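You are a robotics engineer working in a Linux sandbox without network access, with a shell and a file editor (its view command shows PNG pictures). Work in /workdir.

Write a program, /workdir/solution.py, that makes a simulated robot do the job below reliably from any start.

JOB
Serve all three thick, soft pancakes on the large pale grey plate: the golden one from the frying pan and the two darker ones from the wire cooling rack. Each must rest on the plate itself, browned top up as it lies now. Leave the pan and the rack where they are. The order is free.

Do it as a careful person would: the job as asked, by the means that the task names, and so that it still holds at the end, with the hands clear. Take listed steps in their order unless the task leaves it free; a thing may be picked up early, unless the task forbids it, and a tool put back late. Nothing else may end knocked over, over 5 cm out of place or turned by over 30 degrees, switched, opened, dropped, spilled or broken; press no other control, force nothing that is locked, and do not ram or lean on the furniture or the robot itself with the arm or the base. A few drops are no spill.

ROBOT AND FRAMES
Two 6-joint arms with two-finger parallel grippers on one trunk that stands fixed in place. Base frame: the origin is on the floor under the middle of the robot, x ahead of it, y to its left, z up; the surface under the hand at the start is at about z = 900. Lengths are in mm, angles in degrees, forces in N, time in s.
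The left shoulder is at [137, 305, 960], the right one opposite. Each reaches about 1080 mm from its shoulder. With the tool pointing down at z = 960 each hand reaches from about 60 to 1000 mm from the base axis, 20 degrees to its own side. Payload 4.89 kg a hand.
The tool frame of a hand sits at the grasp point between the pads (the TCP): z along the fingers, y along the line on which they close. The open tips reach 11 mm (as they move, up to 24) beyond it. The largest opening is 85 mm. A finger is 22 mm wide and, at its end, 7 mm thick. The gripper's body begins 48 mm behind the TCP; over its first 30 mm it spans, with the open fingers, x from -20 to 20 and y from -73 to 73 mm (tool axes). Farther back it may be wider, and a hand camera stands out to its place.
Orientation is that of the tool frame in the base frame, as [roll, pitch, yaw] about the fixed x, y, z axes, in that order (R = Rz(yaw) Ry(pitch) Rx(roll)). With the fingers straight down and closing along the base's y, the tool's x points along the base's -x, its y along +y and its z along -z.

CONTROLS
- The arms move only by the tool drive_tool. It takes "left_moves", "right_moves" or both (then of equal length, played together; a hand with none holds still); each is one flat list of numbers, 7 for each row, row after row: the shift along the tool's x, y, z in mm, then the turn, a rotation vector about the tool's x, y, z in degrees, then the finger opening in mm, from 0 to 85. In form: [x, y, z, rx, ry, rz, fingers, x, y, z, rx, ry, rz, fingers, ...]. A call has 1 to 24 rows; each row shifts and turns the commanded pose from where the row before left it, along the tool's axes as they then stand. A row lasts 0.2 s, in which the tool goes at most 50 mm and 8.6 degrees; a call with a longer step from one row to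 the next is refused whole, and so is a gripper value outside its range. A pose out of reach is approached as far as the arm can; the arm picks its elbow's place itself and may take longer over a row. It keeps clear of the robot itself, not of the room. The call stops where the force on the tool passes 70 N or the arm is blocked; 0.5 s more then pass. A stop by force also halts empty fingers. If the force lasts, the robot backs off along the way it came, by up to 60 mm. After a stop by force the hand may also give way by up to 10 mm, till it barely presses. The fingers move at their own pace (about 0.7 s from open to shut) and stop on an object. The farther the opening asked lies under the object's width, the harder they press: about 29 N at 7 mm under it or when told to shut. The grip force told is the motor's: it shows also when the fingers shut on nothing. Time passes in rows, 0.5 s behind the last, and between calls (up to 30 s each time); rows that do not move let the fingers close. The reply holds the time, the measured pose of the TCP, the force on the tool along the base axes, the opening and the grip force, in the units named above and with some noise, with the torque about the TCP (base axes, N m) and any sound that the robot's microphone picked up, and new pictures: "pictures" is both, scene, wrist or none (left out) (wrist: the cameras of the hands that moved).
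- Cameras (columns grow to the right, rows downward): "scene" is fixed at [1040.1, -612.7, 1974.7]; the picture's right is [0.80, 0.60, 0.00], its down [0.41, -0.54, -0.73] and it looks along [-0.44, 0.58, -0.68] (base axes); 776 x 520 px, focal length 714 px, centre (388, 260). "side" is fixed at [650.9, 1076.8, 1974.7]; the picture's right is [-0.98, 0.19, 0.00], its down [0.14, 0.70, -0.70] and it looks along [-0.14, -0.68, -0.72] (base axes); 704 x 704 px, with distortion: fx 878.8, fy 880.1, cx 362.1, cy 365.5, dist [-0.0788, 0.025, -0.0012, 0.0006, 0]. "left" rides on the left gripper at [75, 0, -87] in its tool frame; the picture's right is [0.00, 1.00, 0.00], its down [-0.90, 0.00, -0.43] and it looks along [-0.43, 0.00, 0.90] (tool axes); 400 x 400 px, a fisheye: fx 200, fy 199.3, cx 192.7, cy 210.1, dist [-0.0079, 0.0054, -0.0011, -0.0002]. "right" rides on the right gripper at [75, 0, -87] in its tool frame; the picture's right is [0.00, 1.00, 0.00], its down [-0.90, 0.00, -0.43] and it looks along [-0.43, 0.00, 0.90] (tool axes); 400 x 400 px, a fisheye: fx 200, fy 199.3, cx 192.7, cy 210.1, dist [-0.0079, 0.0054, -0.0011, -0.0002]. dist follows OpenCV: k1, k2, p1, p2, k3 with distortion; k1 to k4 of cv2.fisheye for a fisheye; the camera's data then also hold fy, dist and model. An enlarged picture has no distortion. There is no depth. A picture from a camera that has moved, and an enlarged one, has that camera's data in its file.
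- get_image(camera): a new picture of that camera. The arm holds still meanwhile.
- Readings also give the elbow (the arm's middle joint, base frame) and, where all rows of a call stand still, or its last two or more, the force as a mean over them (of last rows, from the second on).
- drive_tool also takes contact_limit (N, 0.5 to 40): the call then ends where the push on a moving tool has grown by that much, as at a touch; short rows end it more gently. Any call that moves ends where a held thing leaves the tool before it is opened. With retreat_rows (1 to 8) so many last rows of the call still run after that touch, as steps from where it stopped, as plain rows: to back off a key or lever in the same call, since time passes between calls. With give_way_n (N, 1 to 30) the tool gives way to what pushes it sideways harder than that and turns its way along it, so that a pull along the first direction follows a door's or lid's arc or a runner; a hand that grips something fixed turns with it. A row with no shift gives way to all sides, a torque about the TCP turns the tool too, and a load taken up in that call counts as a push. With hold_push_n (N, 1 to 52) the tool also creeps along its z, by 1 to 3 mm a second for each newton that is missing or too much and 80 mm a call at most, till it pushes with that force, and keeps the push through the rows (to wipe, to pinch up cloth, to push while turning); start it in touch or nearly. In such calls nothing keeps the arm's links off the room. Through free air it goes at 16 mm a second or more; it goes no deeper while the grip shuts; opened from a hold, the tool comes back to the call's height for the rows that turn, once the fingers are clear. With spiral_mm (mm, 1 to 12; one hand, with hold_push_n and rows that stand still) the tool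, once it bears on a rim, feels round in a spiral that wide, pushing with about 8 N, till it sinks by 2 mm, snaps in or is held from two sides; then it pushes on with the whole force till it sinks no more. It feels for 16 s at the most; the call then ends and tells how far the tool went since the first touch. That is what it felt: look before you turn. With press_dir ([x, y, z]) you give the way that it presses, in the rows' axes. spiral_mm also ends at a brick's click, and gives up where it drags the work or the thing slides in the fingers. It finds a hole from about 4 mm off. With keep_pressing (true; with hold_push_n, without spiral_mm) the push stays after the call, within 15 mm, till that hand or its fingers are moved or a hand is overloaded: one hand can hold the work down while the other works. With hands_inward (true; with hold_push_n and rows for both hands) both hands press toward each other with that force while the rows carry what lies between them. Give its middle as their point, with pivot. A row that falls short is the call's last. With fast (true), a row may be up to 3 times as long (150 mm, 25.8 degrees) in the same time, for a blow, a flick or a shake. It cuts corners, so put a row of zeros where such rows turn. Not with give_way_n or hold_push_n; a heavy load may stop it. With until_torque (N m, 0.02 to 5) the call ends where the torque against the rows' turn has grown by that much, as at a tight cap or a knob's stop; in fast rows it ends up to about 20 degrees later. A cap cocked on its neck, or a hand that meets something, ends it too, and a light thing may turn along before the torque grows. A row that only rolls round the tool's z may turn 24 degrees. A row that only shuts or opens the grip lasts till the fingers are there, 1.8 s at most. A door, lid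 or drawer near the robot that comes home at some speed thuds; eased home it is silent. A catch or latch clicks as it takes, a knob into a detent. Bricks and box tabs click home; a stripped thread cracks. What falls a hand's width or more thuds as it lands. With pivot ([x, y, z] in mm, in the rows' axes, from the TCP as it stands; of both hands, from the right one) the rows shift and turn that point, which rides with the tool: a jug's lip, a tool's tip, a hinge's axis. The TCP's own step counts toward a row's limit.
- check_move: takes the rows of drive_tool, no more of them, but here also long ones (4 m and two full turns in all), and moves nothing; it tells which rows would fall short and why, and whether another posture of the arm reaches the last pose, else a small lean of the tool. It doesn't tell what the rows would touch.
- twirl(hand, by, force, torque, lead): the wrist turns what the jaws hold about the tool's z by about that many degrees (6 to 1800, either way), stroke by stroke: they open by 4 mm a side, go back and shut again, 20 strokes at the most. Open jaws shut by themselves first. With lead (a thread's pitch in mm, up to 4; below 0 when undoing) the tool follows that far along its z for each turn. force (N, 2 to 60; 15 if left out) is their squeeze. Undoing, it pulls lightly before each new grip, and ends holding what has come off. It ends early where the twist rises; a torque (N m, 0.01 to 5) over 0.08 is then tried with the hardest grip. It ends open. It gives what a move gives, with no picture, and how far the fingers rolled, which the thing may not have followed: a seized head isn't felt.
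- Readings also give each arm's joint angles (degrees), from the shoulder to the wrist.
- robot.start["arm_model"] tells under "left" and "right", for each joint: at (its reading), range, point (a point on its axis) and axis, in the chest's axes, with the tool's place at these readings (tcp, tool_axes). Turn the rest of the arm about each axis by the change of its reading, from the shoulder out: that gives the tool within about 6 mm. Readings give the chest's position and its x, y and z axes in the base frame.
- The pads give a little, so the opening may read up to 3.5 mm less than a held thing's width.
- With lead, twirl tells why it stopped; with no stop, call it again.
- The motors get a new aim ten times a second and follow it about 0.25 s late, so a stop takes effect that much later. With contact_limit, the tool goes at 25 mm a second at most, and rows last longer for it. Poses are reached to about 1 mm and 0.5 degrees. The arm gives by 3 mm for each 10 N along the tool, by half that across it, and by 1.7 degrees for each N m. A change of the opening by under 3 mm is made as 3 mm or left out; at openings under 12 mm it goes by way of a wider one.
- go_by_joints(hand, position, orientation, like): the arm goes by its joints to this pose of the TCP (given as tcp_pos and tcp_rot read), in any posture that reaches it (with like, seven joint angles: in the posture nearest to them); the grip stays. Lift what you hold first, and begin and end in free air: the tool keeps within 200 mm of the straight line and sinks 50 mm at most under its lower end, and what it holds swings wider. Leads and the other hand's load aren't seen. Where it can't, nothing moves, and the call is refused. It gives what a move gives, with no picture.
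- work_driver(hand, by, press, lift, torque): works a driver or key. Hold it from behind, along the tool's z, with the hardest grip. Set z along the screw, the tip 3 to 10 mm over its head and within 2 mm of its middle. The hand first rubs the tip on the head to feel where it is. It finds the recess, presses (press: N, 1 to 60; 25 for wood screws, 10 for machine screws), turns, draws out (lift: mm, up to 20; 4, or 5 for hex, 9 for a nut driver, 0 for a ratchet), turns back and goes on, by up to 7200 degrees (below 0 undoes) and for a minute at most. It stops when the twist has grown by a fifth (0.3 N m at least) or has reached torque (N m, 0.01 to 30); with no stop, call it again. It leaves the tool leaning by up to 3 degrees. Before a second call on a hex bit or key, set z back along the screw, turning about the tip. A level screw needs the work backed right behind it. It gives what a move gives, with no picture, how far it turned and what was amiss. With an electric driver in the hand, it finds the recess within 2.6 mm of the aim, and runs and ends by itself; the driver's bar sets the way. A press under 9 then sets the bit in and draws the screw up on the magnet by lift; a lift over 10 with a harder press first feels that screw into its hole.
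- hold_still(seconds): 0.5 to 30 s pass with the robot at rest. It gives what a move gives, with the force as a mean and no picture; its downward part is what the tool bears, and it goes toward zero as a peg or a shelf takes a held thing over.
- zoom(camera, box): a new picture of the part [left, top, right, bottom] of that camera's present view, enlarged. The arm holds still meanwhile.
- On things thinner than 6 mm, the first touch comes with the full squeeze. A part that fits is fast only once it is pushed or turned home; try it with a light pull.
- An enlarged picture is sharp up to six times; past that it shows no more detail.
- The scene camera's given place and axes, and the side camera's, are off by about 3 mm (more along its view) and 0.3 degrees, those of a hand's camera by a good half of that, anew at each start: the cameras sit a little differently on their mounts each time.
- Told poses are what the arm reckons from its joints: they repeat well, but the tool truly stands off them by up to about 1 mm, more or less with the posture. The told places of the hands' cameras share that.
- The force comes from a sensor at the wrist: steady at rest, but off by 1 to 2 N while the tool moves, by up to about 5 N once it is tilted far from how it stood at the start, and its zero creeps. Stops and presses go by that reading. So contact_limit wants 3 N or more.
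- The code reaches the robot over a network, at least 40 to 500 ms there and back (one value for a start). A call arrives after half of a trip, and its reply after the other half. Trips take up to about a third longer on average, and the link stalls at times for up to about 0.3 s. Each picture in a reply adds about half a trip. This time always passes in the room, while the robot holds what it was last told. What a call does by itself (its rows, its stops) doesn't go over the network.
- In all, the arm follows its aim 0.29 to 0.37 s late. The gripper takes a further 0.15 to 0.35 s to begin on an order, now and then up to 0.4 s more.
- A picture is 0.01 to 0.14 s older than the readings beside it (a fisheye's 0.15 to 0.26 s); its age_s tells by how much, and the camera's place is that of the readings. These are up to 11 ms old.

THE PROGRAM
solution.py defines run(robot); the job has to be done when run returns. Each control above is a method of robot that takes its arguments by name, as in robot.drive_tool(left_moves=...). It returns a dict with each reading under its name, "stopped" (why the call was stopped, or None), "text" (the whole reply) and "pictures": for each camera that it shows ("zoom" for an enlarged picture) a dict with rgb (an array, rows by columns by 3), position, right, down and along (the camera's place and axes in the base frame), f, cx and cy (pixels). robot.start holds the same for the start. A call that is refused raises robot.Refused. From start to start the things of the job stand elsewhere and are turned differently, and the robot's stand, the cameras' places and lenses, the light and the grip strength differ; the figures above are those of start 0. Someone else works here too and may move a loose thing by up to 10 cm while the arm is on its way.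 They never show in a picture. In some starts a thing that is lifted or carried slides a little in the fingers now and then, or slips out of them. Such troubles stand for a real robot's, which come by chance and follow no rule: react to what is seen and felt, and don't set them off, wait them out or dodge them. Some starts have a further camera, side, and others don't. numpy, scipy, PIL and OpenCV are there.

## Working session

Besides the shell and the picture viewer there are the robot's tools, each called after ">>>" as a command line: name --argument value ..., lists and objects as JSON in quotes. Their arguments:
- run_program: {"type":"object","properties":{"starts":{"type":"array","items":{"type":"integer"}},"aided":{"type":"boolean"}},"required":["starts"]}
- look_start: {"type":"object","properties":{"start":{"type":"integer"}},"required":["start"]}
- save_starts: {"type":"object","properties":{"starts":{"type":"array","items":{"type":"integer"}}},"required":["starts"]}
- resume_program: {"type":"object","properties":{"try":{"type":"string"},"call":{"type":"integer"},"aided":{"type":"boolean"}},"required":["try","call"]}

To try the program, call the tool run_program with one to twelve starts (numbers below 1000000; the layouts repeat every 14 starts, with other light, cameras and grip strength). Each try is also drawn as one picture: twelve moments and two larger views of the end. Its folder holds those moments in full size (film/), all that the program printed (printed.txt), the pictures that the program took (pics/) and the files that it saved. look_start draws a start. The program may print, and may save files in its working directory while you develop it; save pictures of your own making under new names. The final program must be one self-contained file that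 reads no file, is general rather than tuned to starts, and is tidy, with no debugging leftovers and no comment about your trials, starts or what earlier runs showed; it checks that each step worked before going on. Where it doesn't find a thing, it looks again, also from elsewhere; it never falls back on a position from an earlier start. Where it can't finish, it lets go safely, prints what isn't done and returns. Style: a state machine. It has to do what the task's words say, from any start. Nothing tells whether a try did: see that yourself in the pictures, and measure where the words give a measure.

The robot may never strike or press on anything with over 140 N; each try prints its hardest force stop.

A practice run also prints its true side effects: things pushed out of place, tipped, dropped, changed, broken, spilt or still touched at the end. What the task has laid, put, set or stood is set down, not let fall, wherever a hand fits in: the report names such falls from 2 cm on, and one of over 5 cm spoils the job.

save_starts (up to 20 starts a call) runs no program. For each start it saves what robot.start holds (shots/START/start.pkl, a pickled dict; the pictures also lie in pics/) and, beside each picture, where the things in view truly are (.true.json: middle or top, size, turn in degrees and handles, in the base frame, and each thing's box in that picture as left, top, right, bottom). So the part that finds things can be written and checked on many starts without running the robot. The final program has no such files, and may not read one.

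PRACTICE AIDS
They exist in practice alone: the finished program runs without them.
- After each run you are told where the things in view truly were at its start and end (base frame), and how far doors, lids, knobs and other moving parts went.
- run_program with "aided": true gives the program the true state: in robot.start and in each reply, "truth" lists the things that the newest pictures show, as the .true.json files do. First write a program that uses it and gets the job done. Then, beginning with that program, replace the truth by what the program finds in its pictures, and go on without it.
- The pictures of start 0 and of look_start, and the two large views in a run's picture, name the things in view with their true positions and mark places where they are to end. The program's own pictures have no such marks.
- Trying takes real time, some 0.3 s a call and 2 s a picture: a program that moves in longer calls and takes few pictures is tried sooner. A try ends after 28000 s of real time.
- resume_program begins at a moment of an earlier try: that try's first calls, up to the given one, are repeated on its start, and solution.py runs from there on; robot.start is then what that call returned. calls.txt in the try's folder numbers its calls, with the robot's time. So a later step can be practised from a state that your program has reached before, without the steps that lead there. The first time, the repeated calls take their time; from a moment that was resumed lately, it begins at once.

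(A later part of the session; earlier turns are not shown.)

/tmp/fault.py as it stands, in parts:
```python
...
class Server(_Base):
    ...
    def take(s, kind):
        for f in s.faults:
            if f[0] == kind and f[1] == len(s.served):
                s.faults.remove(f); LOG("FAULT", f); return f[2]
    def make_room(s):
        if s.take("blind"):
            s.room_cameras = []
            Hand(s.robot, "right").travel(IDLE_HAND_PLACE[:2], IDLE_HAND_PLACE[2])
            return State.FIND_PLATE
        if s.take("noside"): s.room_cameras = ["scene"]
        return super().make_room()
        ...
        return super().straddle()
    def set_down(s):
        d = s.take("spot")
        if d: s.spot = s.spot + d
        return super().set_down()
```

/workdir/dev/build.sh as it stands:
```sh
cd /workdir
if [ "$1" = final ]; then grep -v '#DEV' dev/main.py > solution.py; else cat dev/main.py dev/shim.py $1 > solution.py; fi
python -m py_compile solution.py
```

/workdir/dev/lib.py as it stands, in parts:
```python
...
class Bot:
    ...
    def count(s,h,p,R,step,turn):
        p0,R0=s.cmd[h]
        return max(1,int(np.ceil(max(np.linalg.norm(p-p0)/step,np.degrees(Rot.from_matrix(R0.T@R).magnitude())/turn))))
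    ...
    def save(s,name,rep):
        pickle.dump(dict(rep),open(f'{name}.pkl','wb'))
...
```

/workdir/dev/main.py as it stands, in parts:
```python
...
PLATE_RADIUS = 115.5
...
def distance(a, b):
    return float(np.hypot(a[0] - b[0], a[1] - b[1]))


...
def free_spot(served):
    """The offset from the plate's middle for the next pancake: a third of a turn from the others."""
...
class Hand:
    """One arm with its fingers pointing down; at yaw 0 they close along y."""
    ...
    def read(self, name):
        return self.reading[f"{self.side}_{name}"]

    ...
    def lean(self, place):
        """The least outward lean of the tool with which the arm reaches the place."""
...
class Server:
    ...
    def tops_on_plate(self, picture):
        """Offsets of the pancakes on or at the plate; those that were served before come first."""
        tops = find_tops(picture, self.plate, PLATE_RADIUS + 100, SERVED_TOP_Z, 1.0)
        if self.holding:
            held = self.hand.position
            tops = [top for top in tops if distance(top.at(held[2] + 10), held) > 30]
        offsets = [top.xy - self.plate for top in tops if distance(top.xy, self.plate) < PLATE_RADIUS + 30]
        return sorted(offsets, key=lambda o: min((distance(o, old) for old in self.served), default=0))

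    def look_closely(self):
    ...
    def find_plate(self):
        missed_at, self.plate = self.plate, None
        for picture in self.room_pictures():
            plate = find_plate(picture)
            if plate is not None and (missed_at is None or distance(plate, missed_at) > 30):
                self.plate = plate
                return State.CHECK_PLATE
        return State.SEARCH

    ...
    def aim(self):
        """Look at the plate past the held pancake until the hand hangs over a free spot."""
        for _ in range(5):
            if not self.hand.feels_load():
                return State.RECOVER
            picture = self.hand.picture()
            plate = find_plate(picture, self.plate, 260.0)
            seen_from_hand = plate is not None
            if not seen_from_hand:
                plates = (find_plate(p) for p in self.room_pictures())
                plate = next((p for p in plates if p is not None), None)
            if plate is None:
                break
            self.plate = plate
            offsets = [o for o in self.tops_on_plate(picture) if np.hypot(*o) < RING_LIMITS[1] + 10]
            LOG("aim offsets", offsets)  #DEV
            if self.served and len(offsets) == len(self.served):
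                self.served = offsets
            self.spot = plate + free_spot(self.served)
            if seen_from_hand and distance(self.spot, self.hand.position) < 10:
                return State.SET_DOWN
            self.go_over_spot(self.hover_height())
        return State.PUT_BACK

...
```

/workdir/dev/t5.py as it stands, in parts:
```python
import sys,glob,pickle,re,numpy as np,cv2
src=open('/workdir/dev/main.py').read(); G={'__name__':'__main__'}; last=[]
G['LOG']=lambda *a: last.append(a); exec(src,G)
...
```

>>> run_program --starts '[101,2302,34103,45604,5705,68906,707,81208,923409,10110,311111,612012]'

```text
start 101: the program ran to its end; ended at 136 s after 81 calls; force stops 0; side effects: none; picture: runs/016_start101/film.png
truly, at the start (base frame, mm): large dark pancake middle [481.0, 91.0, 931.0]; serving plate middle [495.0, 461.0, 912.0], turned -14.0 degrees; golden pancake middle [849.0, 509.0, 960.0]; small dark pancake middle [480.0, -31.0, 929.0]; cooling rack middle [480.0, 30.0, 908.0], turned 0.0 degrees
truly, at the end (base frame, mm): large dark pancake middle [467.0, 510.0, 924.0]; serving plate middle [495.0, 461.0, 912.0], turned -14.0 degrees; golden pancake middle [548.0, 466.0, 924.0]; small dark pancake middle [464.0, 411.0, 922.0]; front right knob middle [677.0, 515.0, 916.0], turned to 0.0 degrees (shut 0.0, open 160.0); back right knob middle [677.0, 595.0, 916.0], turned to 0.0 degrees (shut 0.0, open 160.0); back left knob middle [677.0, 675.0, 916.0], turned to 0.0 degrees (shut 0.0, open 160.0); frying pan middle [942.0, 493.0, 977.0], turned -4.0 degrees; front left knob middle [677.0, 755.0, 916.0], turned to 0.0 degrees (shut 0.0, open 160.0); oven temperature dial middle [337.0, 465.0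, 806.0], turned to 0.0 degrees (shut 0.0, open 260.0); right pan support middle [932.0, 497.0, 921.0], turned -90.0 degrees
truly, parts that move: front right knob turns from 0 (shut) to 160 (open) degrees: 0 at the start, 0 to 0 on the way, 0 at the end; back right knob turns from 0 (shut) to 160 (open) degrees: 0 at the start, 0 to 0 on the way, 0 at the end; back left knob turns from 0 (shut) to 160 (open) degrees: 0 at the start, 0 to 0 on the way, 0 at the end; front left knob turns from 0 (shut) to 160 (open) degrees: 0 at the start, 0 to 0 on the way, 0 at the end; oven temperature dial turns from 0 (shut) to 260 (open) degrees: 0 at the start, 0 to 0 on the way, 0 at the end; top kitchen unit drawer slides from 0 (shut) to 475 (open) mm: 0 at the start, 0 to 0 on the way, 0 at the end; second kitchen unit drawer slides from 0 (shut) to 475 (open) mm: 0 at the start, 0 to 0 on the way, 0 at the end; oven mode dial turns from 0 (shut) to 270 (open) degrees: 0 at the start, 0 to 0 on the way, 0 at the end
All three pancakes lie side by side on the plate.

start 2302: the program ran to its end; ended at 131 s after 82 calls; force stops 0; side effects: none; picture: runs/016_start2302/film.png
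truly, at the start (base frame, mm): large dark pancake middle [431.0, 41.0, 931.0]; serving plate middle [436.0, 506.0, 912.0], turned 9.0 degrees; golden pancake middle [799.0, 459.0, 960.0]; small dark pancake middle [430.0, -81.0, 929.0]; cooling rack middle [430.0, -20.0, 908.0], turned 0.0 degrees; front right knob middle [627.0, 465.0, 916.0], turned to 0.0 degrees (shut 0.0, open 160.0); back right knob middle [627.0, 545.0, 916.0], turned to 0.0 degrees (shut 0.0, open 160.0)
truly, at the end (base frame, mm): large dark pancake middle [406.0, 555.0, 924.0]; serving plate middle [436.0, 506.0, 912.0], turned 9.0 degrees; golden pancake middle [492.0, 508.0, 924.0]; small dark pancake middle [405.0, 457.0, 921.0]; back right knob middle [627.0, 545.0, 916.0], turned to 0.0 degrees (shut 0.0, open 160.0); front right knob middle [627.0, 465.0, 916.0], turned to 0.0 degrees (shut 0.0, open 160.0); back left knob middle [627.0, 625.0, 916.0], turned to 0.0 degrees (shut 0.0, open 160.0); front left knob middle [627.0, 705.0, 916.0], turned to 0.0 degrees (shut 0.0, open 160.0); frying pan middle [892.0, 443.0, 977.0], turned -4.0 degrees; small burner cap middle [775.0, 718.0, 923.0], turned -90.0 degrees; oven temperature dial middle [287.0, 415.0, 806.0], turned to 0.0 degrees (shut 0.0, open 260.0); right pan support middle [882.0, 447.0, 921.0], turned -90.0 degrees
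truly, parts that move: front right knob turns from 0 (shut) to 160 (open) degrees: 0 at the start, 0 to 0 on the way, 0 at the end; back right knob turns from 0 (shut) to 160 (open) degrees: 0 at the start, 0 to 0 on the way, 0 at the end; back left knob turns from 0 (shut) to 160 (open) degrees: 0 at the start, 0 to 0 on the way, 0 at the end; front left knob turns from 0 (shut) to 160 (open) degrees: 0 at the start, 0 to 0 on the way, 0 at the end; oven temperature dial turns from 0 (shut) to 260 (open) degrees: 0 at the start, 0 to 0 on the way, 0 at the end; oven mode dial turns from 0 (shut) to 270 (open) degrees: 0 at the start, 0 to 0 on the way, 0 at the end; top kitchen unit drawer slides from 0 (shut) to 475 (open) mm: 0 at the start, 0 to 0 on the way, 0 at the end; oven door turns from 0 (shut) to 88 (open) degrees: -0 at the start, -0 to -0 on the way, -0 at the end
All three pancakes lie side by side on the plate.

start 34103: the program ran to its end; ended at 128 s after 79 calls; force stops 0; side effects: none; picture: runs/016_start34103/film.png
truly, at the start (base frame, mm): large dark pancake middle [431.0, 91.0, 931.0]; serving plate middle [444.0, 510.0, 912.0], turned 98.0 degrees; golden pancake middle [799.0, 509.0, 960.0]; small dark pancake middle [430.0, -31.0, 929.0]; cooling rack middle [430.0, 30.0, 908.0], turned 0.0 degrees; oven temperature dial middle [287.0, 465.0, 806.0], turned to 0.0 degrees (shut 0.0, open 260.0); front right knob middle [627.0, 515.0, 916.0], turned to 0.0 degrees (shut 0.0, open 160.0); back right knob middle [627.0, 595.0, 916.0], turned to 0.0 degrees (shut 0.0, open 160.0)
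truly, at the end (base frame, mm): large dark pancake middle [418.0, 561.0, 924.0]; serving plate middle [444.0, 510.0, 912.0], turned 98.0 degrees; golden pancake middle [501.0, 511.0, 925.0]; small dark pancake middle [412.0, 464.0, 921.0]; front right knob middle [627.0, 515.0, 916.0], turned to 0.0 degrees (shut 0.0, open 160.0); back right knob middle [627.0, 595.0, 916.0], turned to 0.0 degrees (shut 0.0, open 160.0); back left knob middle [627.0, 675.0, 916.0], turned to 0.0 degrees (shut 0.0, open 160.0); front left knob middle [627.0, 755.0, 916.0], turned to 0.0 degrees (shut 0.0, open 160.0); frying pan middle [892.0, 493.0, 977.0], turned -4.0 degrees; oven temperature dial middle [287.0, 465.0, 806.0], turned to 0.0 degrees (shut 0.0, open 260.0); small burner cap middle [775.0, 768.0, 923.0], turned -90.0 degrees; right pan support middle [882.0, 497.0, 921.0], turned -90.0 degrees
truly, parts that move: oven temperature dial turns from 0 (shut) to 260 (open) degrees: 0 at the start, 0 to 0 on the way, 0 at the end; front right knob turns from 0 (shut) to 160 (open) degrees: 0 at the start, 0 to 0 on the way, 0 at the end; back right knob turns from 0 (shut) to 160 (open) degrees: 0 at the start, 0 to 0 on the way, 0 at the end; back left knob turns from 0 (shut) to 160 (open) degrees: 0 at the start, 0 to 0 on the way, 0 at the end; front left knob turns from 0 (shut) to 160 (open) degrees: 0 at the start, 0 to 0 on the way, 0 at the end; top kitchen unit drawer slides from 0 (shut) to 475 (open) mm: 0 at the start, 0 to 0 on the way, 0 at the end; oven mode dial turns from 0 (shut) to 270 (open) degrees: 0 at the start, 0 to 0 on the way, 0 at the end; oven door turns from 0 (shut) to 88 (open) degrees: -0 at the start, -0 to -0 on the way, -0 at the end
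All three pancakes lie side by side on the plate.

start 45604: the program ran to its end; ended at 134 s after 79 calls; force stops 0; side effects: none; picture: runs/016_start45604/film.png
truly, at the start (base frame, mm): large dark pancake middle [431.0, 41.0, 931.0]; serving plate middle [436.0, 506.0, 912.0], turned 9.0 degrees; golden pancake middle [799.0, 459.0, 960.0]; small dark pancake middle [430.0, -81.0, 929.0]; cooling rack middle [430.0, -20.0, 908.0], turned 0.0 degrees; oven temperature dial middle [287.0, 415.0, 806.0], turned to 0.0 degrees (shut 0.0, open 260.0)
truly, at the end (base frame, mm): large dark pancake middle [409.0, 554.0, 924.0]; serving plate middle [436.0, 506.0, 912.0], turned 9.0 degrees; golden pancake middle [491.0, 510.0, 924.0]; small dark pancake middle [408.0, 459.0, 921.0]; back right knob middle [627.0, 545.0, 916.0], turned to 0.0 degrees (shut 0.0, open 160.0); front right knob middle [627.0, 465.0, 916.0], turned to 0.0 degrees (shut 0.0, open 160.0); back left knob middle [627.0, 625.0, 916.0], turned to 0.0 degrees (shut 0.0, open 160.0); front left knob middle [627.0, 705.0, 916.0], turned to 0.0 degrees (shut 0.0, open 160.0); frying pan middle [892.0, 443.0, 977.0], turned -4.0 degrees; small burner cap middle [775.0, 718.0, 923.0], turned -90.0 degrees; oven temperature dial middle [287.0, 415.0, 806.0], turned to 0.0 degrees (shut 0.0, open 260.0); right pan support middle [882.0, 447.0, 921.0], turned -90.0 degrees
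truly, parts that move: oven temperature dial turns from 0 (shut) to 260 (open) degrees: 0 at the start, 0 to 0 on the way, 0 at the end; front right knob turns from 0 (shut) to 160 (open) degrees: 0 at the start, 0 to 0 on the way, 0 at the end; back right knob turns from 0 (shut) to 160 (open) degrees: 0 at the start, 0 to 0 on the way, 0 at the end; back left knob turns from 0 (shut) to 160 (open) degrees: 0 at the start, 0 to 0 on the way, 0 at the end; front left knob turns from 0 (shut) to 160 (open) degrees: 0 at the start, 0 to 0 on the way, 0 at the end; oven mode dial turns from 0 (shut) to 270 (open) degrees: 0 at the start, 0 to 0 on the way, 0 at the end; top kitchen unit drawer slides from 0 (shut) to 475 (open) mm: 0 at the start, 0 to 0 on the way, 0 at the end; oven door turns from 0 (shut) to 88 (open) degrees: -0 at the start, -0 to -0 on the way, -0 at the end
All three pancakes lie side by side on the plate.

start 5705: the program ran to its end; ended at 138 s after 80 calls; force stops 0; side effects: none; picture: runs/016_start5705/film.png
truly, at the start (base frame, mm): large dark pancake middle [431.0, -9.0, 931.0]; serving plate middle [398.0, 373.0, 912.0], turned -86.0 degrees; golden pancake middle [799.0, 409.0, 960.0]; small dark pancake middle [430.0, -131.0, 929.0]; cooling rack middle [430.0, -70.0, 908.0], turned 0.0 degrees; back right knob middle [627.0, 495.0, 916.0], turned to 0.0 degrees (shut 0.0, open 160.0); front right knob middle [627.0, 415.0, 916.0], turned to 0.0 degrees (shut 0.0, open 160.0); back left knob middle [627.0, 575.0, 916.0], turned to 0.0 degrees (shut 0.0, open 160.0)
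truly, at the end (base frame, mm): large dark pancake middle [367.0, 420.0, 924.0]; serving plate middle [398.0, 373.0, 912.0], turned -86.0 degrees; golden pancake middle [455.0, 372.0, 925.0]; small dark pancake middle [370.0, 323.0, 921.0]; front right knob middle [627.0, 415.0, 916.0], turned to 0.0 degrees (shut 0.0, open 160.0); back right knob middle [627.0, 495.0, 916.0], turned to 0.0 degrees (shut 0.0, open 160.0); back left knob middle [627.0, 575.0, 916.0], turned to 0.0 degrees (shut 0.0, open 160.0); oven temperature dial middle [287.0, 365.0, 806.0], turned to 0.0 degrees (shut 0.0, open 260.0); front left knob middle [627.0, 655.0, 916.0], turned to 0.0 degrees (shut 0.0, open 160.0); frying pan middle [892.0, 393.0, 977.0], turned -4.0 degrees
truly, parts that move: back right knob turns from 0 (shut) to 160 (open) degrees: 0 at the start, 0 to 0 on the way, 0 at the end; front right knob turns from 0 (shut) to 160 (open) degrees: 0 at the start, 0 to 0 on the way, 0 at the end; back left knob turns from 0 (shut) to 160 (open) degrees: 0 at the start, 0 to 0 on the way, 0 at the end; oven temperature dial turns from 0 (shut) to 260 (open) degrees: 0 at the start, 0 to 0 on the way, 0 at the end; front left knob turns from 0 (shut) to 160 (open) degrees: 0 at the start, 0 to 0 on the way, 0 at the end; top kitchen unit drawer slides from 0 (shut) to 475 (open) mm: 0 at the start, 0 to 0 on the way, 0 at the end; oven mode dial turns from 0 (shut) to 270 (open) degrees: 0 at the start, 0 to 0 on the way, 0 at the end; oven door turns from 0 (shut) to 88 (open) degrees: -0 at the start, -0 to -0 on the way, -0 at the end
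All three pancakes lie side by side on the plate.

start 68906: the program ran to its end; ended at 125 s after 82 calls; force stops 0; side effects: none; picture: runs/016_start68906/film.png
truly, at the start (base frame, mm): large dark pancake middle [431.0, 41.0, 931.0]; serving plate middle [498.0, 366.0, 912.0], turned 82.0 degrees; golden pancake middle [799.0, 459.0, 960.0]; small dark pancake middle [430.0, -81.0, 929.0]; cooling rack middle [430.0, -20.0, 908.0], turned 0.0 degrees; front right knob middle [627.0, 465.0, 916.0], turned to 0.0 degrees (shut 0.0, open 160.0); back right knob middle [627.0, 545.0, 916.0], turned to 0.0 degrees (shut 0.0, open 160.0); back left knob middle [627.0, 625.0, 916.0], turned to 0.0 degrees (shut 0.0, open 160.0); front left knob middle [627.0, 705.0, 916.0], turned to 0.0 degrees (shut 0.0, open 160.0); frying pan middle [892.0, 443.0, 977.0], turned -4.0 degrees
truly, at the end (base frame, mm): large dark pancake middle [469.0, 416.0, 924.0]; serving plate middle [498.0, 366.0, 912.0], turned 82.0 degrees; golden pancake middle [553.0, 372.0, 924.0]; small dark pancake middle [467.0, 318.0, 921.0]; front right knob middle [627.0, 465.0, 916.0], turned to 0.0 degrees (shut 0.0, open 160.0); back right knob middle [627.0, 545.0, 916.0], turned to 0.0 degrees (shut 0.0, open 160.0); frying pan middle [892.0, 443.0, 977.0], turned -4.0 degrees; back left knob middle [627.0, 625.0, 916.0], turned to 0.0 degrees (shut 0.0, open 160.0); right pan support middle [882.0, 447.0, 921.0], turned -90.0 degrees; front left knob middle [627.0, 705.0, 916.0], turned to 0.0 degrees (shut 0.0, open 160.0); oven temperature dial middle [287.0, 415.0, 806.0], turned to 0.0 degrees (shut 0.0, open 260.0)
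truly, parts that move: front right knob turns from 0 (shut) to 160 (open) degrees: 0 at the start, 0 to 0 on the way, 0 at the end; back right knob turns from 0 (shut) to 160 (open) degrees: 0 at the start, 0 to 0 on the way, 0 at the end; back left knob turns from 0 (shut) to 160 (open) degrees: 0 at the start, 0 to 0 on the way, 0 at the end; front left knob turns from 0 (shut) to 160 (open) degrees: 0 at the start, 0 to 0 on the way, 0 at the end; oven temperature dial turns from 0 (shut) to 260 (open) degrees: 0 at the start, 0 to 0 on the way, 0 at the end; top kitchen unit drawer slides from 0 (shut) to 475 (open) mm: 0 at the start, 0 to 0 on the way, 0 at the end; oven mode dial turns from 0 (shut) to 270 (open) degrees: 0 at the start, 0 to 0 on the way, 0 at the end
All three pancakes lie side by side on the plate.

start 707: the program ran to its end; ended at 135 s after 78 calls; force stops 0; side effects: none; picture: runs/016_start707/film.png
truly, at the start (base frame, mm): large dark pancake middle [431.0, -9.0, 931.0]; serving plate middle [398.0, 373.0, 912.0], turned -86.0 degrees; golden pancake middle [799.0, 409.0, 960.0]; small dark pancake middle [430.0, -131.0, 929.0]; cooling rack middle [430.0, -70.0, 908.0], turned 0.0 degrees; back left knob middle [627.0, 575.0, 916.0], turned to 0.0 degrees (shut 0.0, open 160.0); back right knob middle [627.0, 495.0, 916.0], turned to 0.0 degrees (shut 0.0, open 160.0); front left knob middle [627.0, 655.0, 916.0], turned to 0.0 degrees (shut 0.0, open 160.0); front right knob middle [627.0, 415.0, 916.0], turned to 0.0 degrees (shut 0.0, open 160.0)
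truly, at the end (base frame, mm): large dark pancake middle [372.0, 420.0, 923.0]; serving plate middle [398.0, 373.0, 912.0], turned -86.0 degrees; golden pancake middle [456.0, 377.0, 925.0]; small dark pancake middle [369.0, 325.0, 921.0]; front right knob middle [627.0, 415.0, 916.0], turned to 0.0 degrees (shut 0.0, open 160.0); back right knob middle [627.0, 495.0, 916.0], turned to 0.0 degrees (shut 0.0, open 160.0); back left knob middle [627.0, 575.0, 916.0], turned to 0.0 degrees (shut 0.0, open 160.0); oven temperature dial middle [287.0, 365.0, 806.0], turned to 0.0 degrees (shut 0.0, open 260.0); front left knob middle [627.0, 655.0, 916.0], turned to 0.0 degrees (shut 0.0, open 160.0); frying pan middle [892.0, 393.0, 977.0], turned -4.0 degrees
truly, parts that move: back left knob turns from 0 (shut) to 160 (open) degrees: 0 at the start, 0 to 0 on the way, 0 at the end; back right knob turns from 0 (shut) to 160 (open) degrees: 0 at the start, 0 to 0 on the way, 0 at the end; front left knob turns from 0 (shut) to 160 (open) degrees: 0 at the start, 0 to 0 on the way, 0 at the end; front right knob turns from 0 (shut) to 160 (open) degrees: 0 at the start, 0 to 0 on the way, 0 at the end; oven temperature dial turns from 0 (shut) to 260 (open) degrees: 0 at the start, 0 to 0 on the way, 0 at the end; top kitchen unit drawer slides from 0 (shut) to 475 (open) mm: 0 at the start, 0 to 0 on the way, 0 at the end; oven mode dial turns from 0 (shut) to 270 (open) degrees: 0 at the start, 0 to 0 on the way, 0 at the end; oven door turns from 0 (shut) to 88 (open) degrees: -0 at the start, -0 to -0 on the way, -0 at the end
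All three pancakes lie side by side on the plate.

start 81208: the program ran to its end; ended at 142 s after 84 calls; force stops 0; side effects: none; picture: runs/016_start81208/film.png
truly, at the start (base frame, mm): large dark pancake middle [481.0, 91.0, 931.0]; serving plate middle [463.0, 416.0, 912.0], turned -12.0 degrees; golden pancake middle [849.0, 509.0, 960.0]; small dark pancake middle [480.0, -31.0, 929.0]; cooling rack middle [480.0, 30.0, 908.0], turned 0.0 degrees; oven temperature dial middle [337.0, 465.0, 806.0], turned to 0.0 degrees (shut 0.0, open 260.0)
truly, at the end (base frame, mm): large dark pancake middle [437.0, 466.0, 924.0]; serving plate middle [463.0, 416.0, 912.0], turned -12.0 degrees; golden pancake middle [518.0, 419.0, 924.0]; small dark pancake middle [435.0, 369.0, 921.0]; front right knob middle [677.0, 515.0, 916.0], turned to 0.0 degrees (shut 0.0, open 160.0); back right knob middle [677.0, 595.0, 916.0], turned to 0.0 degrees (shut 0.0, open 160.0); back left knob middle [677.0, 675.0, 916.0], turned to 0.0 degrees (shut 0.0, open 160.0); oven temperature dial middle [337.0, 465.0, 806.0], turned to 0.0 degrees (shut 0.0, open 260.0); frying pan middle [942.0, 493.0, 977.0], turned -4.0 degrees; front left knob middle [677.0, 755.0, 916.0], turned to 0.0 degrees (shut 0.0, open 160.0)
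truly, parts that move: oven temperature dial turns from 0 (shut) to 260 (open) degrees: 0 at the start, 0 to 0 on the way, 0 at the end; front right knob turns from 0 (shut) to 160 (open) degrees: 0 at the start, 0 to 0 on the way, 0 at the end; back right knob turns from 0 (shut) to 160 (open) degrees: 0 at the start, 0 to 0 on the way, 0 at the end; back left knob turns from 0 (shut) to 160 (open) degrees: 0 at the start, 0 to 0 on the way, 0 at the end; front left knob turns from 0 (shut) to 160 (open) degrees: 0 at the start, 0 to 0 on the way, 0 at the end; top kitchen unit drawer slides from 0 (shut) to 475 (open) mm: 0 at the start, 0 to 0 on the way, 0 at the end; second kitchen unit drawer slides from 0 (shut) to 475 (open) mm: 0 at the start, 0 to 0 on the way, 0 at the end; oven mode dial turns from 0 (shut) to 270 (open) degrees: 0 at the start, 0 to 0 on the way, 0 at the end
All three pancakes lie side by side on the plate.

start 923409: the program ran to its end; ended at 142 s after 77 calls; force stops 0; side effects: none; picture: runs/016_start923409/film.png
truly, at the start (base frame, mm): large dark pancake middle [531.0, 41.0, 931.0]; serving plate middle [522.0, 365.0, 912.0], turned 63.0 degrees; golden pancake middle [899.0, 459.0, 960.0]; small dark pancake middle [530.0, -81.0, 929.0]; cooling rack middle [530.0, -20.0, 908.0], turned 0.0 degrees; front right knob middle [727.0, 465.0, 916.0], turned to 0.0 degrees (shut 0.0, open 160.0); back right knob middle [727.0, 545.0, 916.0], turned to 0.0 degrees (shut 0.0, open 160.0); back left knob middle [727.0, 625.0, 916.0], turned to 0.0 degrees (shut 0.0, open 160.0)
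truly, at the end (base frame, mm): large dark pancake middle [495.0, 410.0, 923.0]; serving plate middle [522.0, 365.0, 912.0], turned 63.0 degrees; golden pancake middle [579.0, 365.0, 925.0]; small dark pancake middle [494.0, 315.0, 921.0]; front right knob middle [727.0, 465.0, 916.0], turned to 0.0 degrees (shut 0.0, open 160.0); back right knob middle [727.0, 545.0, 916.0], turned to 0.0 degrees (shut 0.0, open 160.0); back left knob middle [727.0, 625.0, 916.0], turned to 0.0 degrees (shut 0.0, open 160.0); oven temperature dial middle [387.0, 415.0, 806.0], turned to 0.0 degrees (shut 0.0, open 260.0); frying pan middle [992.0, 443.0, 977.0], turned -4.0 degrees; front left knob middle [727.0, 705.0, 916.0], turned to 0.0 degrees (shut 0.0, open 160.0)
truly, parts that move: front right knob turns from 0 (shut) to 160 (open) degrees: 0 at the start, 0 to 0 on the way, 0 at the end; back right knob turns from 0 (shut) to 160 (open) degrees: 0 at the start, 0 to 0 on the way, 0 at the end; back left knob turns from 0 (shut) to 160 (open) degrees: 0 at the start, 0 to 0 on the way, 0 at the end; oven temperature dial turns from 0 (shut) to 260 (open) degrees: 0 at the start, 0 to 0 on the way, 0 at the end; front left knob turns from 0 (shut) to 160 (open) degrees: 0 at the start, 0 to 0 on the way, 0 at the end; top kitchen unit drawer slides from 0 (shut) to 475 (open) mm: 0 at the start, 0 to 0 on the way, 0 at the end; second kitchen unit drawer slides from 0 (shut) to 475 (open) mm: 0 at the start, 0 to 0 on the way, 0 at the end; oven mode dial turns from 0 (shut) to 270 (open) degrees: 0 at the start, 0 to 0 on the way, 0 at the end
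All three pancakes lie side by side on the plate.

start 10110: the program ran to its end; ended at 134 s after 80 calls; force stops 0; side effects: none; picture: runs/016_start10110/film.png
truly, at the start (base frame, mm): large dark pancake middle [431.0, 91.0, 931.0]; serving plate middle [441.0, 437.0, 912.0], turned -83.0 degrees; golden pancake middle [799.0, 509.0, 960.0]; small dark pancake middle [430.0, -31.0, 929.0]; cooling rack middle [430.0, 30.0, 908.0], turned 0.0 degrees; front right knob middle [627.0, 515.0, 916.0], turned to 0.0 degrees (shut 0.0, open 160.0); back right knob middle [627.0, 595.0, 916.0], turned to 0.0 degrees (shut 0.0, open 160.0); back left knob middle [627.0, 675.0, 916.0], turned to 0.0 degrees (shut 0.0, open 160.0); front left knob middle [627.0, 755.0, 916.0], turned to 0.0 degrees (shut 0.0, open 160.0); butter pat middle [633.0, -181.0, 932.0]; butter dish middle [635.0, -195.0, 928.0], turned -90.0 degrees; bamboo board middle [712.0, -10.0, 909.0], turned -90.0 degrees; oven temperature dial middle [287.0, 465.0, 806.0], turned to 0.0 degrees (shut 0.0, open 260.0); butter pat middle [638.0, -210.0, 932.0]; fork middle [700.0, -52.0, 929.0], turned -2.0 degrees
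truly, at the end (base frame, mm): large dark pancake middle [413.0, 486.0, 924.0]; serving plate middle [441.0, 437.0, 912.0], turned -83.0 degrees; golden pancake middle [495.0, 437.0, 924.0]; small dark pancake middle [409.0, 388.0, 922.0]; front right knob middle [627.0, 515.0, 916.0], turned to 0.0 degrees (shut 0.0, open 160.0); back right knob middle [627.0, 595.0, 916.0], turned to 0.0 degrees (shut 0.0, open 160.0); back left knob middle [627.0, 675.0, 916.0], turned to 0.0 degrees (shut 0.0, open 160.0); frying pan middle [892.0, 493.0, 977.0], turned -4.0 degrees; oven temperature dial middle [287.0, 465.0, 806.0], turned to 0.0 degrees (shut 0.0, open 260.0); front left knob middle [627.0, 755.0, 916.0], turned to 0.0 degrees (shut 0.0, open 160.0); right pan support middle [882.0, 497.0, 921.0], turned -90.0 degrees
truly, parts that move: front right knob turns from 0 (shut) to 160 (open) degrees: 0 at the start, 0 to 0 on the way, 0 at the end; back right knob turns from 0 (shut) to 160 (open) degrees: 0 at the start, 0 to 0 on the way, 0 at the end; back left knob turns from 0 (shut) to 160 (open) degrees: 0 at the start, 0 to 0 on the way, 0 at the end; front left knob turns from 0 (shut) to 160 (open) degrees: 0 at the start, 0 to 0 on the way, 0 at the end; oven temperature dial turns from 0 (shut) to 260 (open) degrees: 0 at the start, 0 to 0 on the way, 0 at the end; top kitchen unit drawer slides from 0 (shut) to 475 (open) mm: 0 at the start, 0 to 0 on the way, 0 at the end; oven mode dial turns from 0 (shut) to 270 (open) degrees: 0 at the start, 0 to 0 on the way, 0 at the end; oven door turns from 0 (shut) to 88 (open) degrees: -0 at the start, -0 to -0 on the way, -0 at the end
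All three pancakes lie side by side on the plate.

start 311111: the program ran to its end; ended at 157 s after 81 calls; force stops 0; side effects: none; picture: runs/016_start311111/film.png
truly, at the start (base frame, mm): large dark pancake middle [481.0, 91.0, 931.0]; serving plate middle [495.0, 461.0, 912.0], turned -14.0 degrees; golden pancake middle [849.0, 509.0, 960.0]; small dark pancake middle [480.0, -31.0, 929.0]; cooling rack middle [480.0, 30.0, 908.0], turned 0.0 degrees
truly, at the end (base frame, mm): large dark pancake middle [464.0, 512.0, 925.0]; serving plate middle [495.0, 461.0, 912.0], turned -14.0 degrees; golden pancake middle [550.0, 467.0, 924.0]; small dark pancake middle [465.0, 413.0, 921.0]; front right knob middle [677.0, 515.0, 916.0], turned to 0.0 degrees (shut 0.0, open 160.0); back right knob middle [677.0, 595.0, 916.0], turned to 0.0 degrees (shut 0.0, open 160.0); back left knob middle [677.0, 675.0, 916.0], turned to 0.0 degrees (shut 0.0, open 160.0); frying pan middle [942.0, 493.0, 977.0], turned -4.0 degrees; front left knob middle [677.0, 755.0, 916.0], turned to 0.0 degrees (shut 0.0, open 160.0); oven temperature dial middle [337.0, 465.0, 806.0], turned to 0.0 degrees (shut 0.0, open 260.0); right pan support middle [932.0, 497.0, 921.0], turned -90.0 degrees
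truly, parts that move: front right knob turns from 0 (shut) to 160 (open) degrees: 0 at the start, 0 to 0 on the way, 0 at the end; back right knob turns from 0 (shut) to 160 (open) degrees: 0 at the start, 0 to 0 on the way, 0 at the end; back left knob turns from 0 (shut) to 160 (open) degrees: 0 at the start, 0 to 0 on the way, 0 at the end; front left knob turns from 0 (shut) to 160 (open) degrees: 0 at the start, 0 to 0 on the way, 0 at the end; oven temperature dial turns from 0 (shut) to 260 (open) degrees: 0 at the start, 0 to 0 on the way, 0 at the end; top kitchen unit drawer slides from 0 (shut) to 475 (open) mm: 0 at the start, 0 to 0 on the way, 0 at the end; second kitchen unit drawer slides from 0 (shut) to 475 (open) mm: 0 at the start, 0 to 0 on the way, 0 at the end; oven mode dial turns from 0 (shut) to 270 (open) degrees: 0 at the start, 0 to 0 on the way, 0 at the end
All three pancakes lie side by side on the plate.

start 612012: the program ran to its end; ended at 134 s after 81 calls; force stops 0; side effects: none; picture: runs/016_start612012/film.png
truly, at the start (base frame, mm): large dark pancake middle [431.0, 91.0, 931.0]; serving plate middle [441.0, 437.0, 912.0], turned -83.0 degrees; golden pancake middle [799.0, 509.0, 960.0]; small dark pancake middle [430.0, -31.0, 929.0]; cooling rack middle [430.0, 30.0, 908.0], turned 0.0 degrees; butter pat middle [633.0, -181.0, 932.0]; bamboo board middle [712.0, -10.0, 909.0], turned -90.0 degrees; fork middle [700.0, -52.0, 929.0], turned -2.0 degrees; butter dish middle [635.0, -195.0, 928.0], turned -90.0 degrees; butter pat middle [638.0, -210.0, 932.0]; spoon middle [700.0, -95.0, 927.0], turned 1.0 degrees; top kitchen unit drawer middle [547.0, 58.0, 778.0], slid to 0.0 (shut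 0.0, open 475.0); syrup jug middle [775.0, -195.0, 958.0], turned 110.0 degrees
truly, at the end (base frame, mm): large dark pancake middle [415.0, 488.0, 924.0]; serving plate middle [441.0, 437.0, 912.0], turned -83.0 degrees; golden pancake middle [498.0, 438.0, 925.0]; small dark pancake middle [411.0, 390.0, 921.0]; front right knob middle [627.0, 515.0, 916.0], turned to 0.0 degrees (shut 0.0, open 160.0); back right knob middle [627.0, 595.0, 916.0], turned to 0.0 degrees (shut 0.0, open 160.0); back left knob middle [627.0, 675.0, 916.0], turned to 0.0 degrees (shut 0.0, open 160.0); frying pan middle [892.0, 493.0, 977.0], turned -4.0 degrees; oven temperature dial middle [287.0, 465.0, 806.0], turned to 0.0 degrees (shut 0.0, open 260.0); front left knob middle [627.0, 755.0, 916.0], turned to 0.0 degrees (shut 0.0, open 160.0); right pan support middle [882.0, 497.0, 921.0], turned -90.0 degrees
truly, parts that move: top kitchen unit drawer slides from 0 (shut) to 475 (open) mm: 0 at the start, 0 to 0 on the way, 0 at the end; front right knob turns from 0 (shut) to 160 (open) degrees: 0 at the start, 0 to 0 on the way, 0 at the end; back right knob turns from 0 (shut) to 160 (open) degrees: 0 at the start, 0 to 0 on the way, 0 at the end; back left knob turns from 0 (shut) to 160 (open) degrees: 0 at the start, 0 to 0 on the way, 0 at the end; oven temperature dial turns from 0 (shut) to 260 (open) degrees: 0 at the start, 0 to 0 on the way, 0 at the end; front left knob turns from 0 (shut) to 160 (open) degrees: 0 at the start, 0 to 0 on the way, 0 at the end; second kitchen unit drawer slides from 0 (shut) to 475 (open) mm: 0 at the start, 0 to 0 on the way, 0 at the end; oven door turns from 0 (shut) to 88 (open) degrees: -0 at the start, -0 to -0 on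 the way, -0 at the end
All three pancakes lie side by side on the plate.
```

```bash
cd /workdir && cp solution.py dev/solution_v2_final.py && cat > dev/ends.py <<'E'
import sys,glob,numpy as np,cv2
from PIL import Image
ims=[]
for d in sys.argv[1:]:
    a=np.array(Image.open(sorted(glob.glob(d+'/pics/*_left.png'))[-1]).convert('RGB'))[15:230,85:300]
    a=cv2.resize(a,(380,380),interpolation=cv2.INTER_CUBIC); cv2.putText(a,d.split('_')[-1],(4,16),0,.6,(0,255,0),2); ims.append(a)
while len(ims)%4: ims.append(ims[0]*0)
Image.fromarray(np.vstack([np.hstack(ims[i:i+4]) for i in range(0,len(ims),4)])).save('/tmp/ends.png')
E
python dev/ends.py runs/016_*; for d in runs/016_*; do echo -n "$d side:$(ls $d/pics | grep -c 000_side.png) "; done
```

```text
runs/016_start101 side:1 runs/016_start10110 side:1 runs/016_start2302 side:1 runs/016_start311111 side:1 runs/016_start34103 side:1 runs/016_start45604 side:1 runs/016_start5705 side:1 runs/016_start612012 side:1 runs/016_start68906 side:1 runs/016_start707 side:1 runs/016_start81208 side:1 runs/016_start923409 side:1 
```

View /tmp/ends.png

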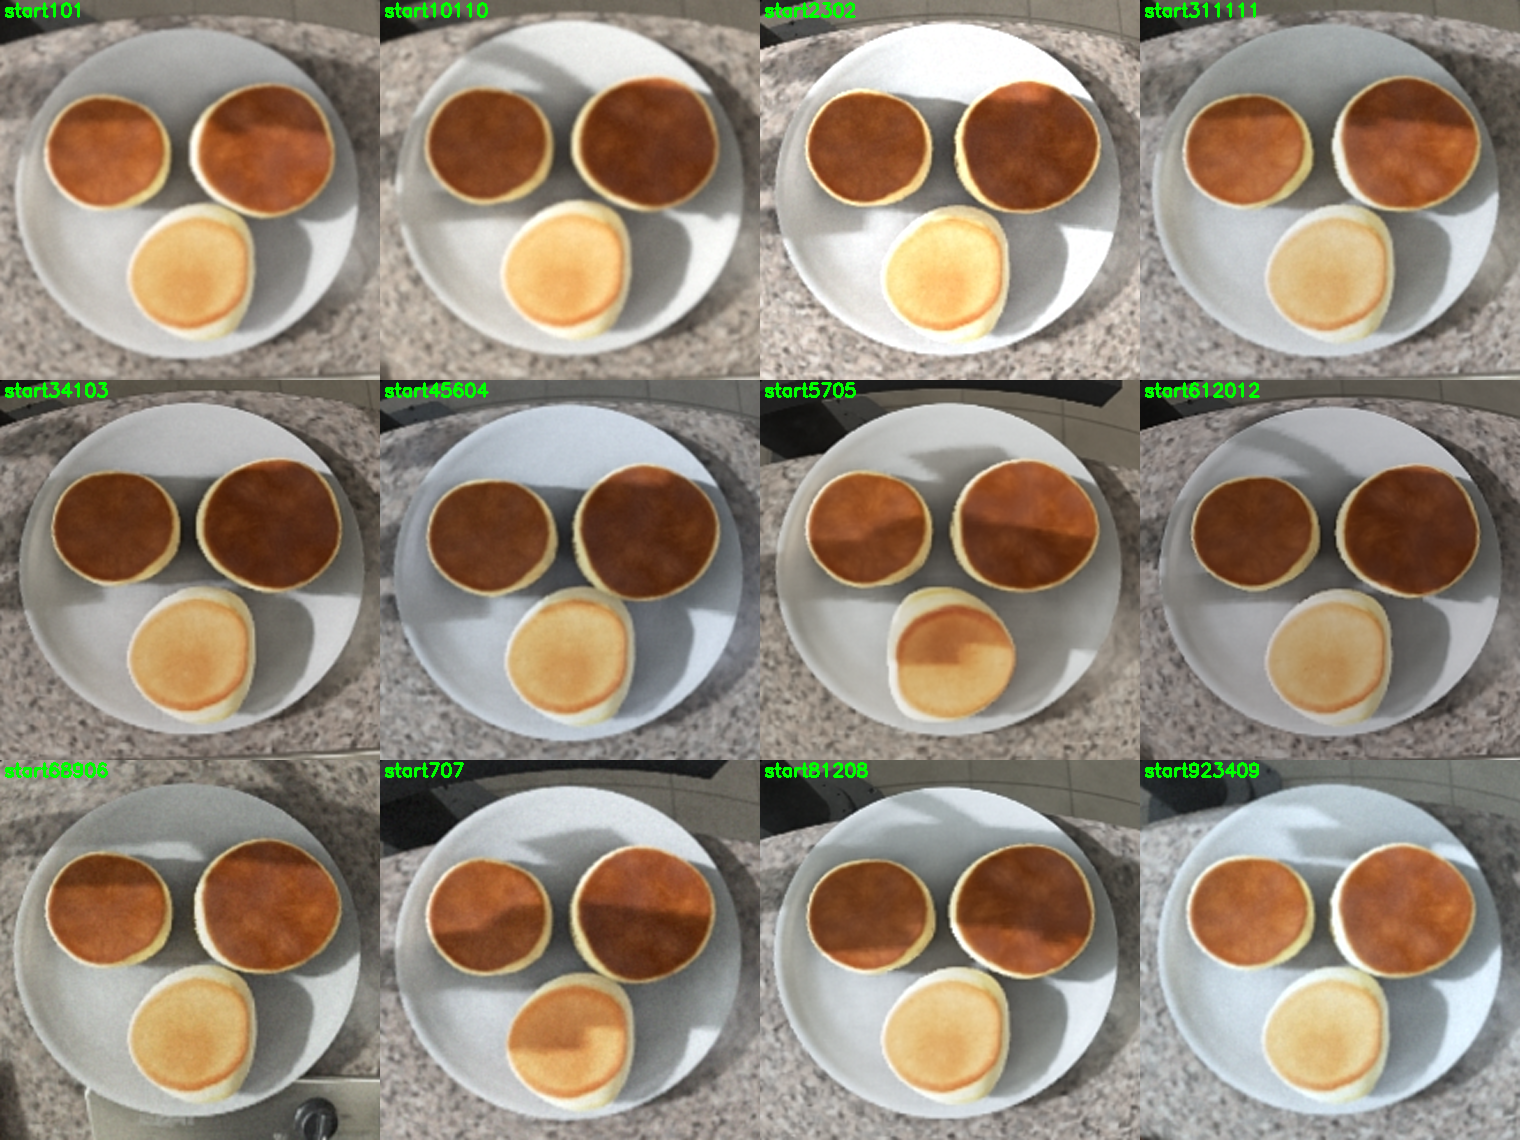

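```bash
cd /workdir && awk 'length>105' dev/main.py && python - <<'E'
p='dev/main.py'; s=open(p).read()
def rep(a,b):
    global s
    assert s.count(a)==1,a
    s=s.replace(a,b)
rep('''            self.plate = plate
            offsets = [o for o in self.tops_on_plate''','''            if distance(plate, self.plate) > 7:  # else the fuller view from above is the more exact
                self.plate = plate
            offsets = [o for o in self.tops_on_plate''')
rep("            self.spot = plate + free_spot(self.served)\n","            self.spot = self.plate + free_spot(self.served)\n")
rep('''        offsets = [top.xy - self.plate for top in tops if distance(top.xy, self.plate) < PLATE_RADIUS + 30]
''','''        offsets = [top.xy - self.plate for top in tops
                   if distance(top.xy, self.plate) < PLATE_RADIUS + 30]
''')
open(p,'w').write(s)
p='dev/mkfault.py'; s=open(p).read()
rep('''        if s.take("noside")''','''        a = s.take("short")
        if a: Hand.ARM_LENGTH = a
        if s.take("noside")''')
rep('''    def set_down(s):''','''    def aim(s):
        if s.take("noplate"): globals()["find_plate"] = lambda *a: None
        return super().aim()
    def set_down(s):''')
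open(p,'w').write(s)
import numpy as np,pickle
G={'LOG':print,'__name__':'__main__'}; exec(open('dev/main.py').read(),G)
class R: start=pickle.load(open('shots/9/start.pkl','rb'))
h=G['Hand'](R,'left')
for L in (800,690,670):
    h.ARM_LENGTH=L
    print(L,[(xy,[float(h.lean(np.array([*xy,z]))) for z in(960,1060)]) for xy in[(899,459),(899,509),(949,559),(999,509)]])
E
python dev/mkfault.py "{9:[('short',0,680)],11:[('noplate',2,1)],5:[('noplate',0,1)]}" && sh dev/build.sh /tmp/fault.py
```

```text
        offsets = [top.xy - self.plate for top in tops if distance(top.xy, self.plate) < PLATE_RADIUS + 30]
800 [((899, 459), [0.0, 1.5]), ((899, 509), [0.0, 2.0]), ((949, 559), [6.0, 13.5]), ((999, 509), [15.5, 23.0])]
690 [((899, 459), [18.0, 26.0]), ((899, 509), [19.0, 27.0]), ((949, 559), [30.0, 30.0]), ((999, 509), [30.0, 30.0])]
670 [((899, 459), [23.0, 30.0]), ((899, 509), [24.0, 30.0]), ((949, 559), [30.0, 30.0]), ((999, 509), [30.0, 30.0])]
```

>>> run_program --starts '[9,11,5]' --aided true

```text
start 9: the program ran to its end; ended at 114 s after 88 calls; force stops 0; side effects: none; picture: runs/017_start9/film.png
truly, at the start (base frame, mm): large dark pancake middle [531.0, 41.0, 931.0]; serving plate middle [544.0, 462.0, 912.0], turned -142.0 degrees; golden pancake middle [899.0, 459.0, 960.0]; small dark pancake middle [530.0, -81.0, 929.0]; cooling rack middle [530.0, -20.0, 908.0], turned 0.0 degrees; oven temperature dial middle [387.0, 415.0, 806.0], turned to 0.0 degrees (shut 0.0, open 260.0); butter pat middle [733.0, -231.0, 932.0]; butter dish middle [735.0, -245.0, 928.0], turned -90.0 degrees; top kitchen unit drawer middle [647.0, 8.0, 778.0], slid to 0.0 (shut 0.0, open 475.0); bamboo board middle [812.0, -60.0, 909.0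], turned -90.0 degrees; butter pat middle [738.0, -260.0, 932.0]; fork middle [800.0, -102.0, 929.0], turned -2.0 degrees; front right knob middle [727.0, 465.0, 916.0], turned to 0.0 degrees (shut 0.0, open 160.0); back right knob middle [727.0, 545.0, 916.0], turned to 0.0 degrees (shut 0.0, open 160.0)
truly, at the end (base frame, mm): large dark pancake middle [521.0, 513.0, 924.0]; serving plate middle [544.0, 462.0, 912.0], turned -142.0 degrees; golden pancake middle [899.0, 459.0, 960.0]; small dark pancake middle [510.0, 417.0, 921.0]; front right knob middle [727.0, 465.0, 916.0], turned to 0.0 degrees (shut 0.0, open 160.0); back right knob middle [727.0, 545.0, 916.0], turned to 0.0 degrees (shut 0.0, open 160.0); back left knob middle [727.0, 625.0, 916.0], turned to 0.0 degrees (shut 0.0, open 160.0); front left knob middle [727.0, 705.0, 916.0], turned to 0.0 degrees (shut 0.0, open 160.0); frying pan middle [992.0, 443.0, 977.0], turned -4.0 degrees; oven temperature dial middle [387.0, 415.0, 806.0], turned to 0.0 degrees (shut 0.0, open 260.0); small burner cap middle [875.0, 718.0, 923.0], turned -90.0 degrees; right pan support middle [982.0, 447.0, 921.0], turned -90.0 degrees
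truly, parts that move: oven temperature dial turns from 0 (shut) to 260 (open) degrees: 0 at the start, 0 to 0 on the way, 0 at the end; top kitchen unit drawer slides from 0 (shut) to 475 (open) mm: 0 at the start, 0 to 0 on the way, 0 at the end; front right knob turns from 0 (shut) to 160 (open) degrees: 0 at the start, 0 to 0 on the way, 0 at the end; back right knob turns from 0 (shut) to 160 (open) degrees: 0 at the start, 0 to 0 on the way, 0 at the end; back left knob turns from 0 (shut) to 160 (open) degrees: 0 at the start, 0 to 0 on the way, 0 at the end; front left knob turns from 0 (shut) to 160 (open) degrees: 0 at the start, 0 to 0 on the way, 0 at the end; oven mode dial turns from 0 (shut) to 270 (open) degrees: 0 at the start, 0 to 0 on the way, 0 at the end; oven door turns from 0 (shut) to 88 (open) degrees: -0 at the start, -0 to -0 on the way, -0 at the end
Not done: 1 of 3 pancakes not seen lying on the plate.

start 11: the program ran to its end; ended at 146 s after 95 calls; force stops 0; side effects: none; picture: runs/017_start11/film.png
truly, at the start (base frame, mm): large dark pancake middle [531.0, 41.0, 931.0]; serving plate middle [522.0, 365.0, 912.0], turned 63.0 degrees; golden pancake middle [899.0, 459.0, 960.0]; small dark pancake middle [530.0, -81.0, 929.0]; cooling rack middle [530.0, -20.0, 908.0], turned 0.0 degrees; oven temperature dial middle [387.0, 415.0, 806.0], turned to 0.0 degrees (shut 0.0, open 260.0)
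truly, at the end (base frame, mm): large dark pancake middle [494.0, 414.0, 924.0]; serving plate middle [522.0, 365.0, 912.0], turned 63.0 degrees; golden pancake middle [893.0, 459.0, 960.0]; small dark pancake middle [492.0, 316.0, 921.0]; bamboo board middle [812.0, -60.0, 909.0], turned -90.0 degrees; fork middle [800.0, -102.0, 929.0], turned -2.0 degrees; cooling rack middle [528.0, -22.0, 908.0], turned 0.0 degrees; spoon middle [800.0, -145.0, 927.0], turned 1.0 degrees; slotted turner middle [1040.0, 137.0, 924.0], turned 101.0 degrees; top kitchen unit drawer middle [647.0, 8.0, 778.0], slid to 0.0 (shut 0.0, open 475.0); butter pat middle [733.0, -231.0, 932.0]; front right knob middle [727.0, 465.0, 916.0], turned to 0.0 degrees (shut 0.0, open 160.0); butter dish middle [735.0, -245.0, 928.0], turned -90.0 degrees; frying pan middle [992.0, 443.0, 977.0], turned -4.0 degrees; butter pat middle [738.0, -260.0, 932.0]; syrup jug middle [875.0, -245.0, 958.0], turned 110.0 degrees
truly, parts that move: oven temperature dial turns from 0 (shut) to 260 (open) degrees: 0 at the start, 0 to 0 on the way, 0 at the end; front right knob turns from 0 (shut) to 160 (open) degrees: 0 at the start, 0 to 0 on the way, 0 at the end; back right knob turns from 0 (shut) to 160 (open) degrees: 0 at the start, 0 to 0 on the way, 0 at the end; back left knob turns from 0 (shut) to 160 (open) degrees: 0 at the start, 0 to 0 on the way, 0 at the end; front left knob turns from 0 (shut) to 160 (open) degrees: 0 at the start, 0 to 0 on the way, 0 at the end; top kitchen unit drawer slides from 0 (shut) to 475 (open) mm: 0 at the start, 0 to 0 on the way, 0 at the end; second kitchen unit drawer slides from 0 (shut) to 475 (open) mm: 0 at the start, 0 to 0 on the way, 0 at the end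; oven mode dial turns from 0 (shut) to 270 (open) degrees: 0 at the start, 0 to 0 on the way, 0 at the end
Not done: the plate was not found.

start 5: the program ran to its end; ended at 86 s after 48 calls; force stops 0; side effects: none; picture: runs/017_start5/film.png
truly, at the start (base frame, mm): large dark pancake middle [481.0, 41.0, 931.0]; serving plate middle [461.0, 293.0, 912.0], turned -174.0 degrees; golden pancake middle [849.0, 459.0, 960.0]; small dark pancake middle [480.0, -81.0, 929.0]; cooling rack middle [480.0, -20.0, 908.0], turned 0.0 degrees; front right knob middle [677.0, 465.0, 916.0], turned to 0.0 degrees (shut 0.0, open 160.0); back right knob middle [677.0, 545.0, 916.0], turned to 0.0 degrees (shut 0.0, open 160.0); back left knob middle [677.0, 625.0, 916.0], turned to 0.0 degrees (shut 0.0, open 160.0); oven temperature dial middle [337.0, 415.0, 806.0], turned to 0.0 degrees (shut 0.0, open 260.0); front left knob middle [677.0, 705.0, 916.0], turned to 0.0 degrees (shut 0.0, open 160.0)
truly, at the end (base frame, mm): large dark pancake middle [481.0, 42.0, 931.0]; serving plate middle [461.0, 293.0, 912.0], turned -174.0 degrees; golden pancake middle [849.0, 459.0, 960.0]; small dark pancake middle [480.0, -81.0, 929.0]; bamboo board middle [762.0, -60.0, 909.0], turned -90.0 degrees; fork middle [750.0, -102.0, 929.0], turned -2.0 degrees; slotted turner middle [990.0, 137.0, 924.0], turned 101.0 degrees; spoon middle [750.0, -145.0, 927.0], turned 1.0 degrees; cooling rack middle [480.0, -20.0, 908.0], turned 0.0 degrees; top kitchen unit drawer middle [597.0, 8.0, 778.0], slid to 0.0 (shut 0.0, open 475.0); frying pan middle [942.0, 443.0, 977.0], turned -4.0 degrees; butter pat middle [683.0, -231.0, 932.0];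 front right knob middle [677.0, 465.0, 916.0], turned to 0.0 degrees (shut 0.0, open 160.0); potted plant middle [979.0, -177.0, 991.0], turned -82.0 degrees; syrup jug middle [825.0, -245.0, 958.0], turned 110.0 degrees; butter dish middle [685.0, -245.0, 928.0], turned -90.0 degrees
truly, parts that move: front right knob turns from 0 (shut) to 160 (open) degrees: 0 at the start, 0 to 0 on the way, 0 at the end; back right knob turns from 0 (shut) to 160 (open) degrees: 0 at the start, 0 to 0 on the way, 0 at the end; back left knob turns from 0 (shut) to 160 (open) degrees: 0 at the start, 0 to 0 on the way, 0 at the end; oven temperature dial turns from 0 (shut) to 260 (open) degrees: 0 at the start, 0 to 0 on the way, 0 at the end; front left knob turns from 0 (shut) to 160 (open) degrees: 0 at the start, 0 to 0 on the way, 0 at the end; top kitchen unit drawer slides from 0 (shut) to 475 (open) mm: 0 at the start, 0 to 0 on the way, 0 at the end; second kitchen unit drawer slides from 0 (shut) to 475 (open) mm: 0 at the start, 0 to 0 on the way, 0 at the end; oven mode dial turns from 0 (shut) to 270 (open) degrees: 0 at the start, 0 to 0 on the way, 0 at the end
Not done: the plate was not found.
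```

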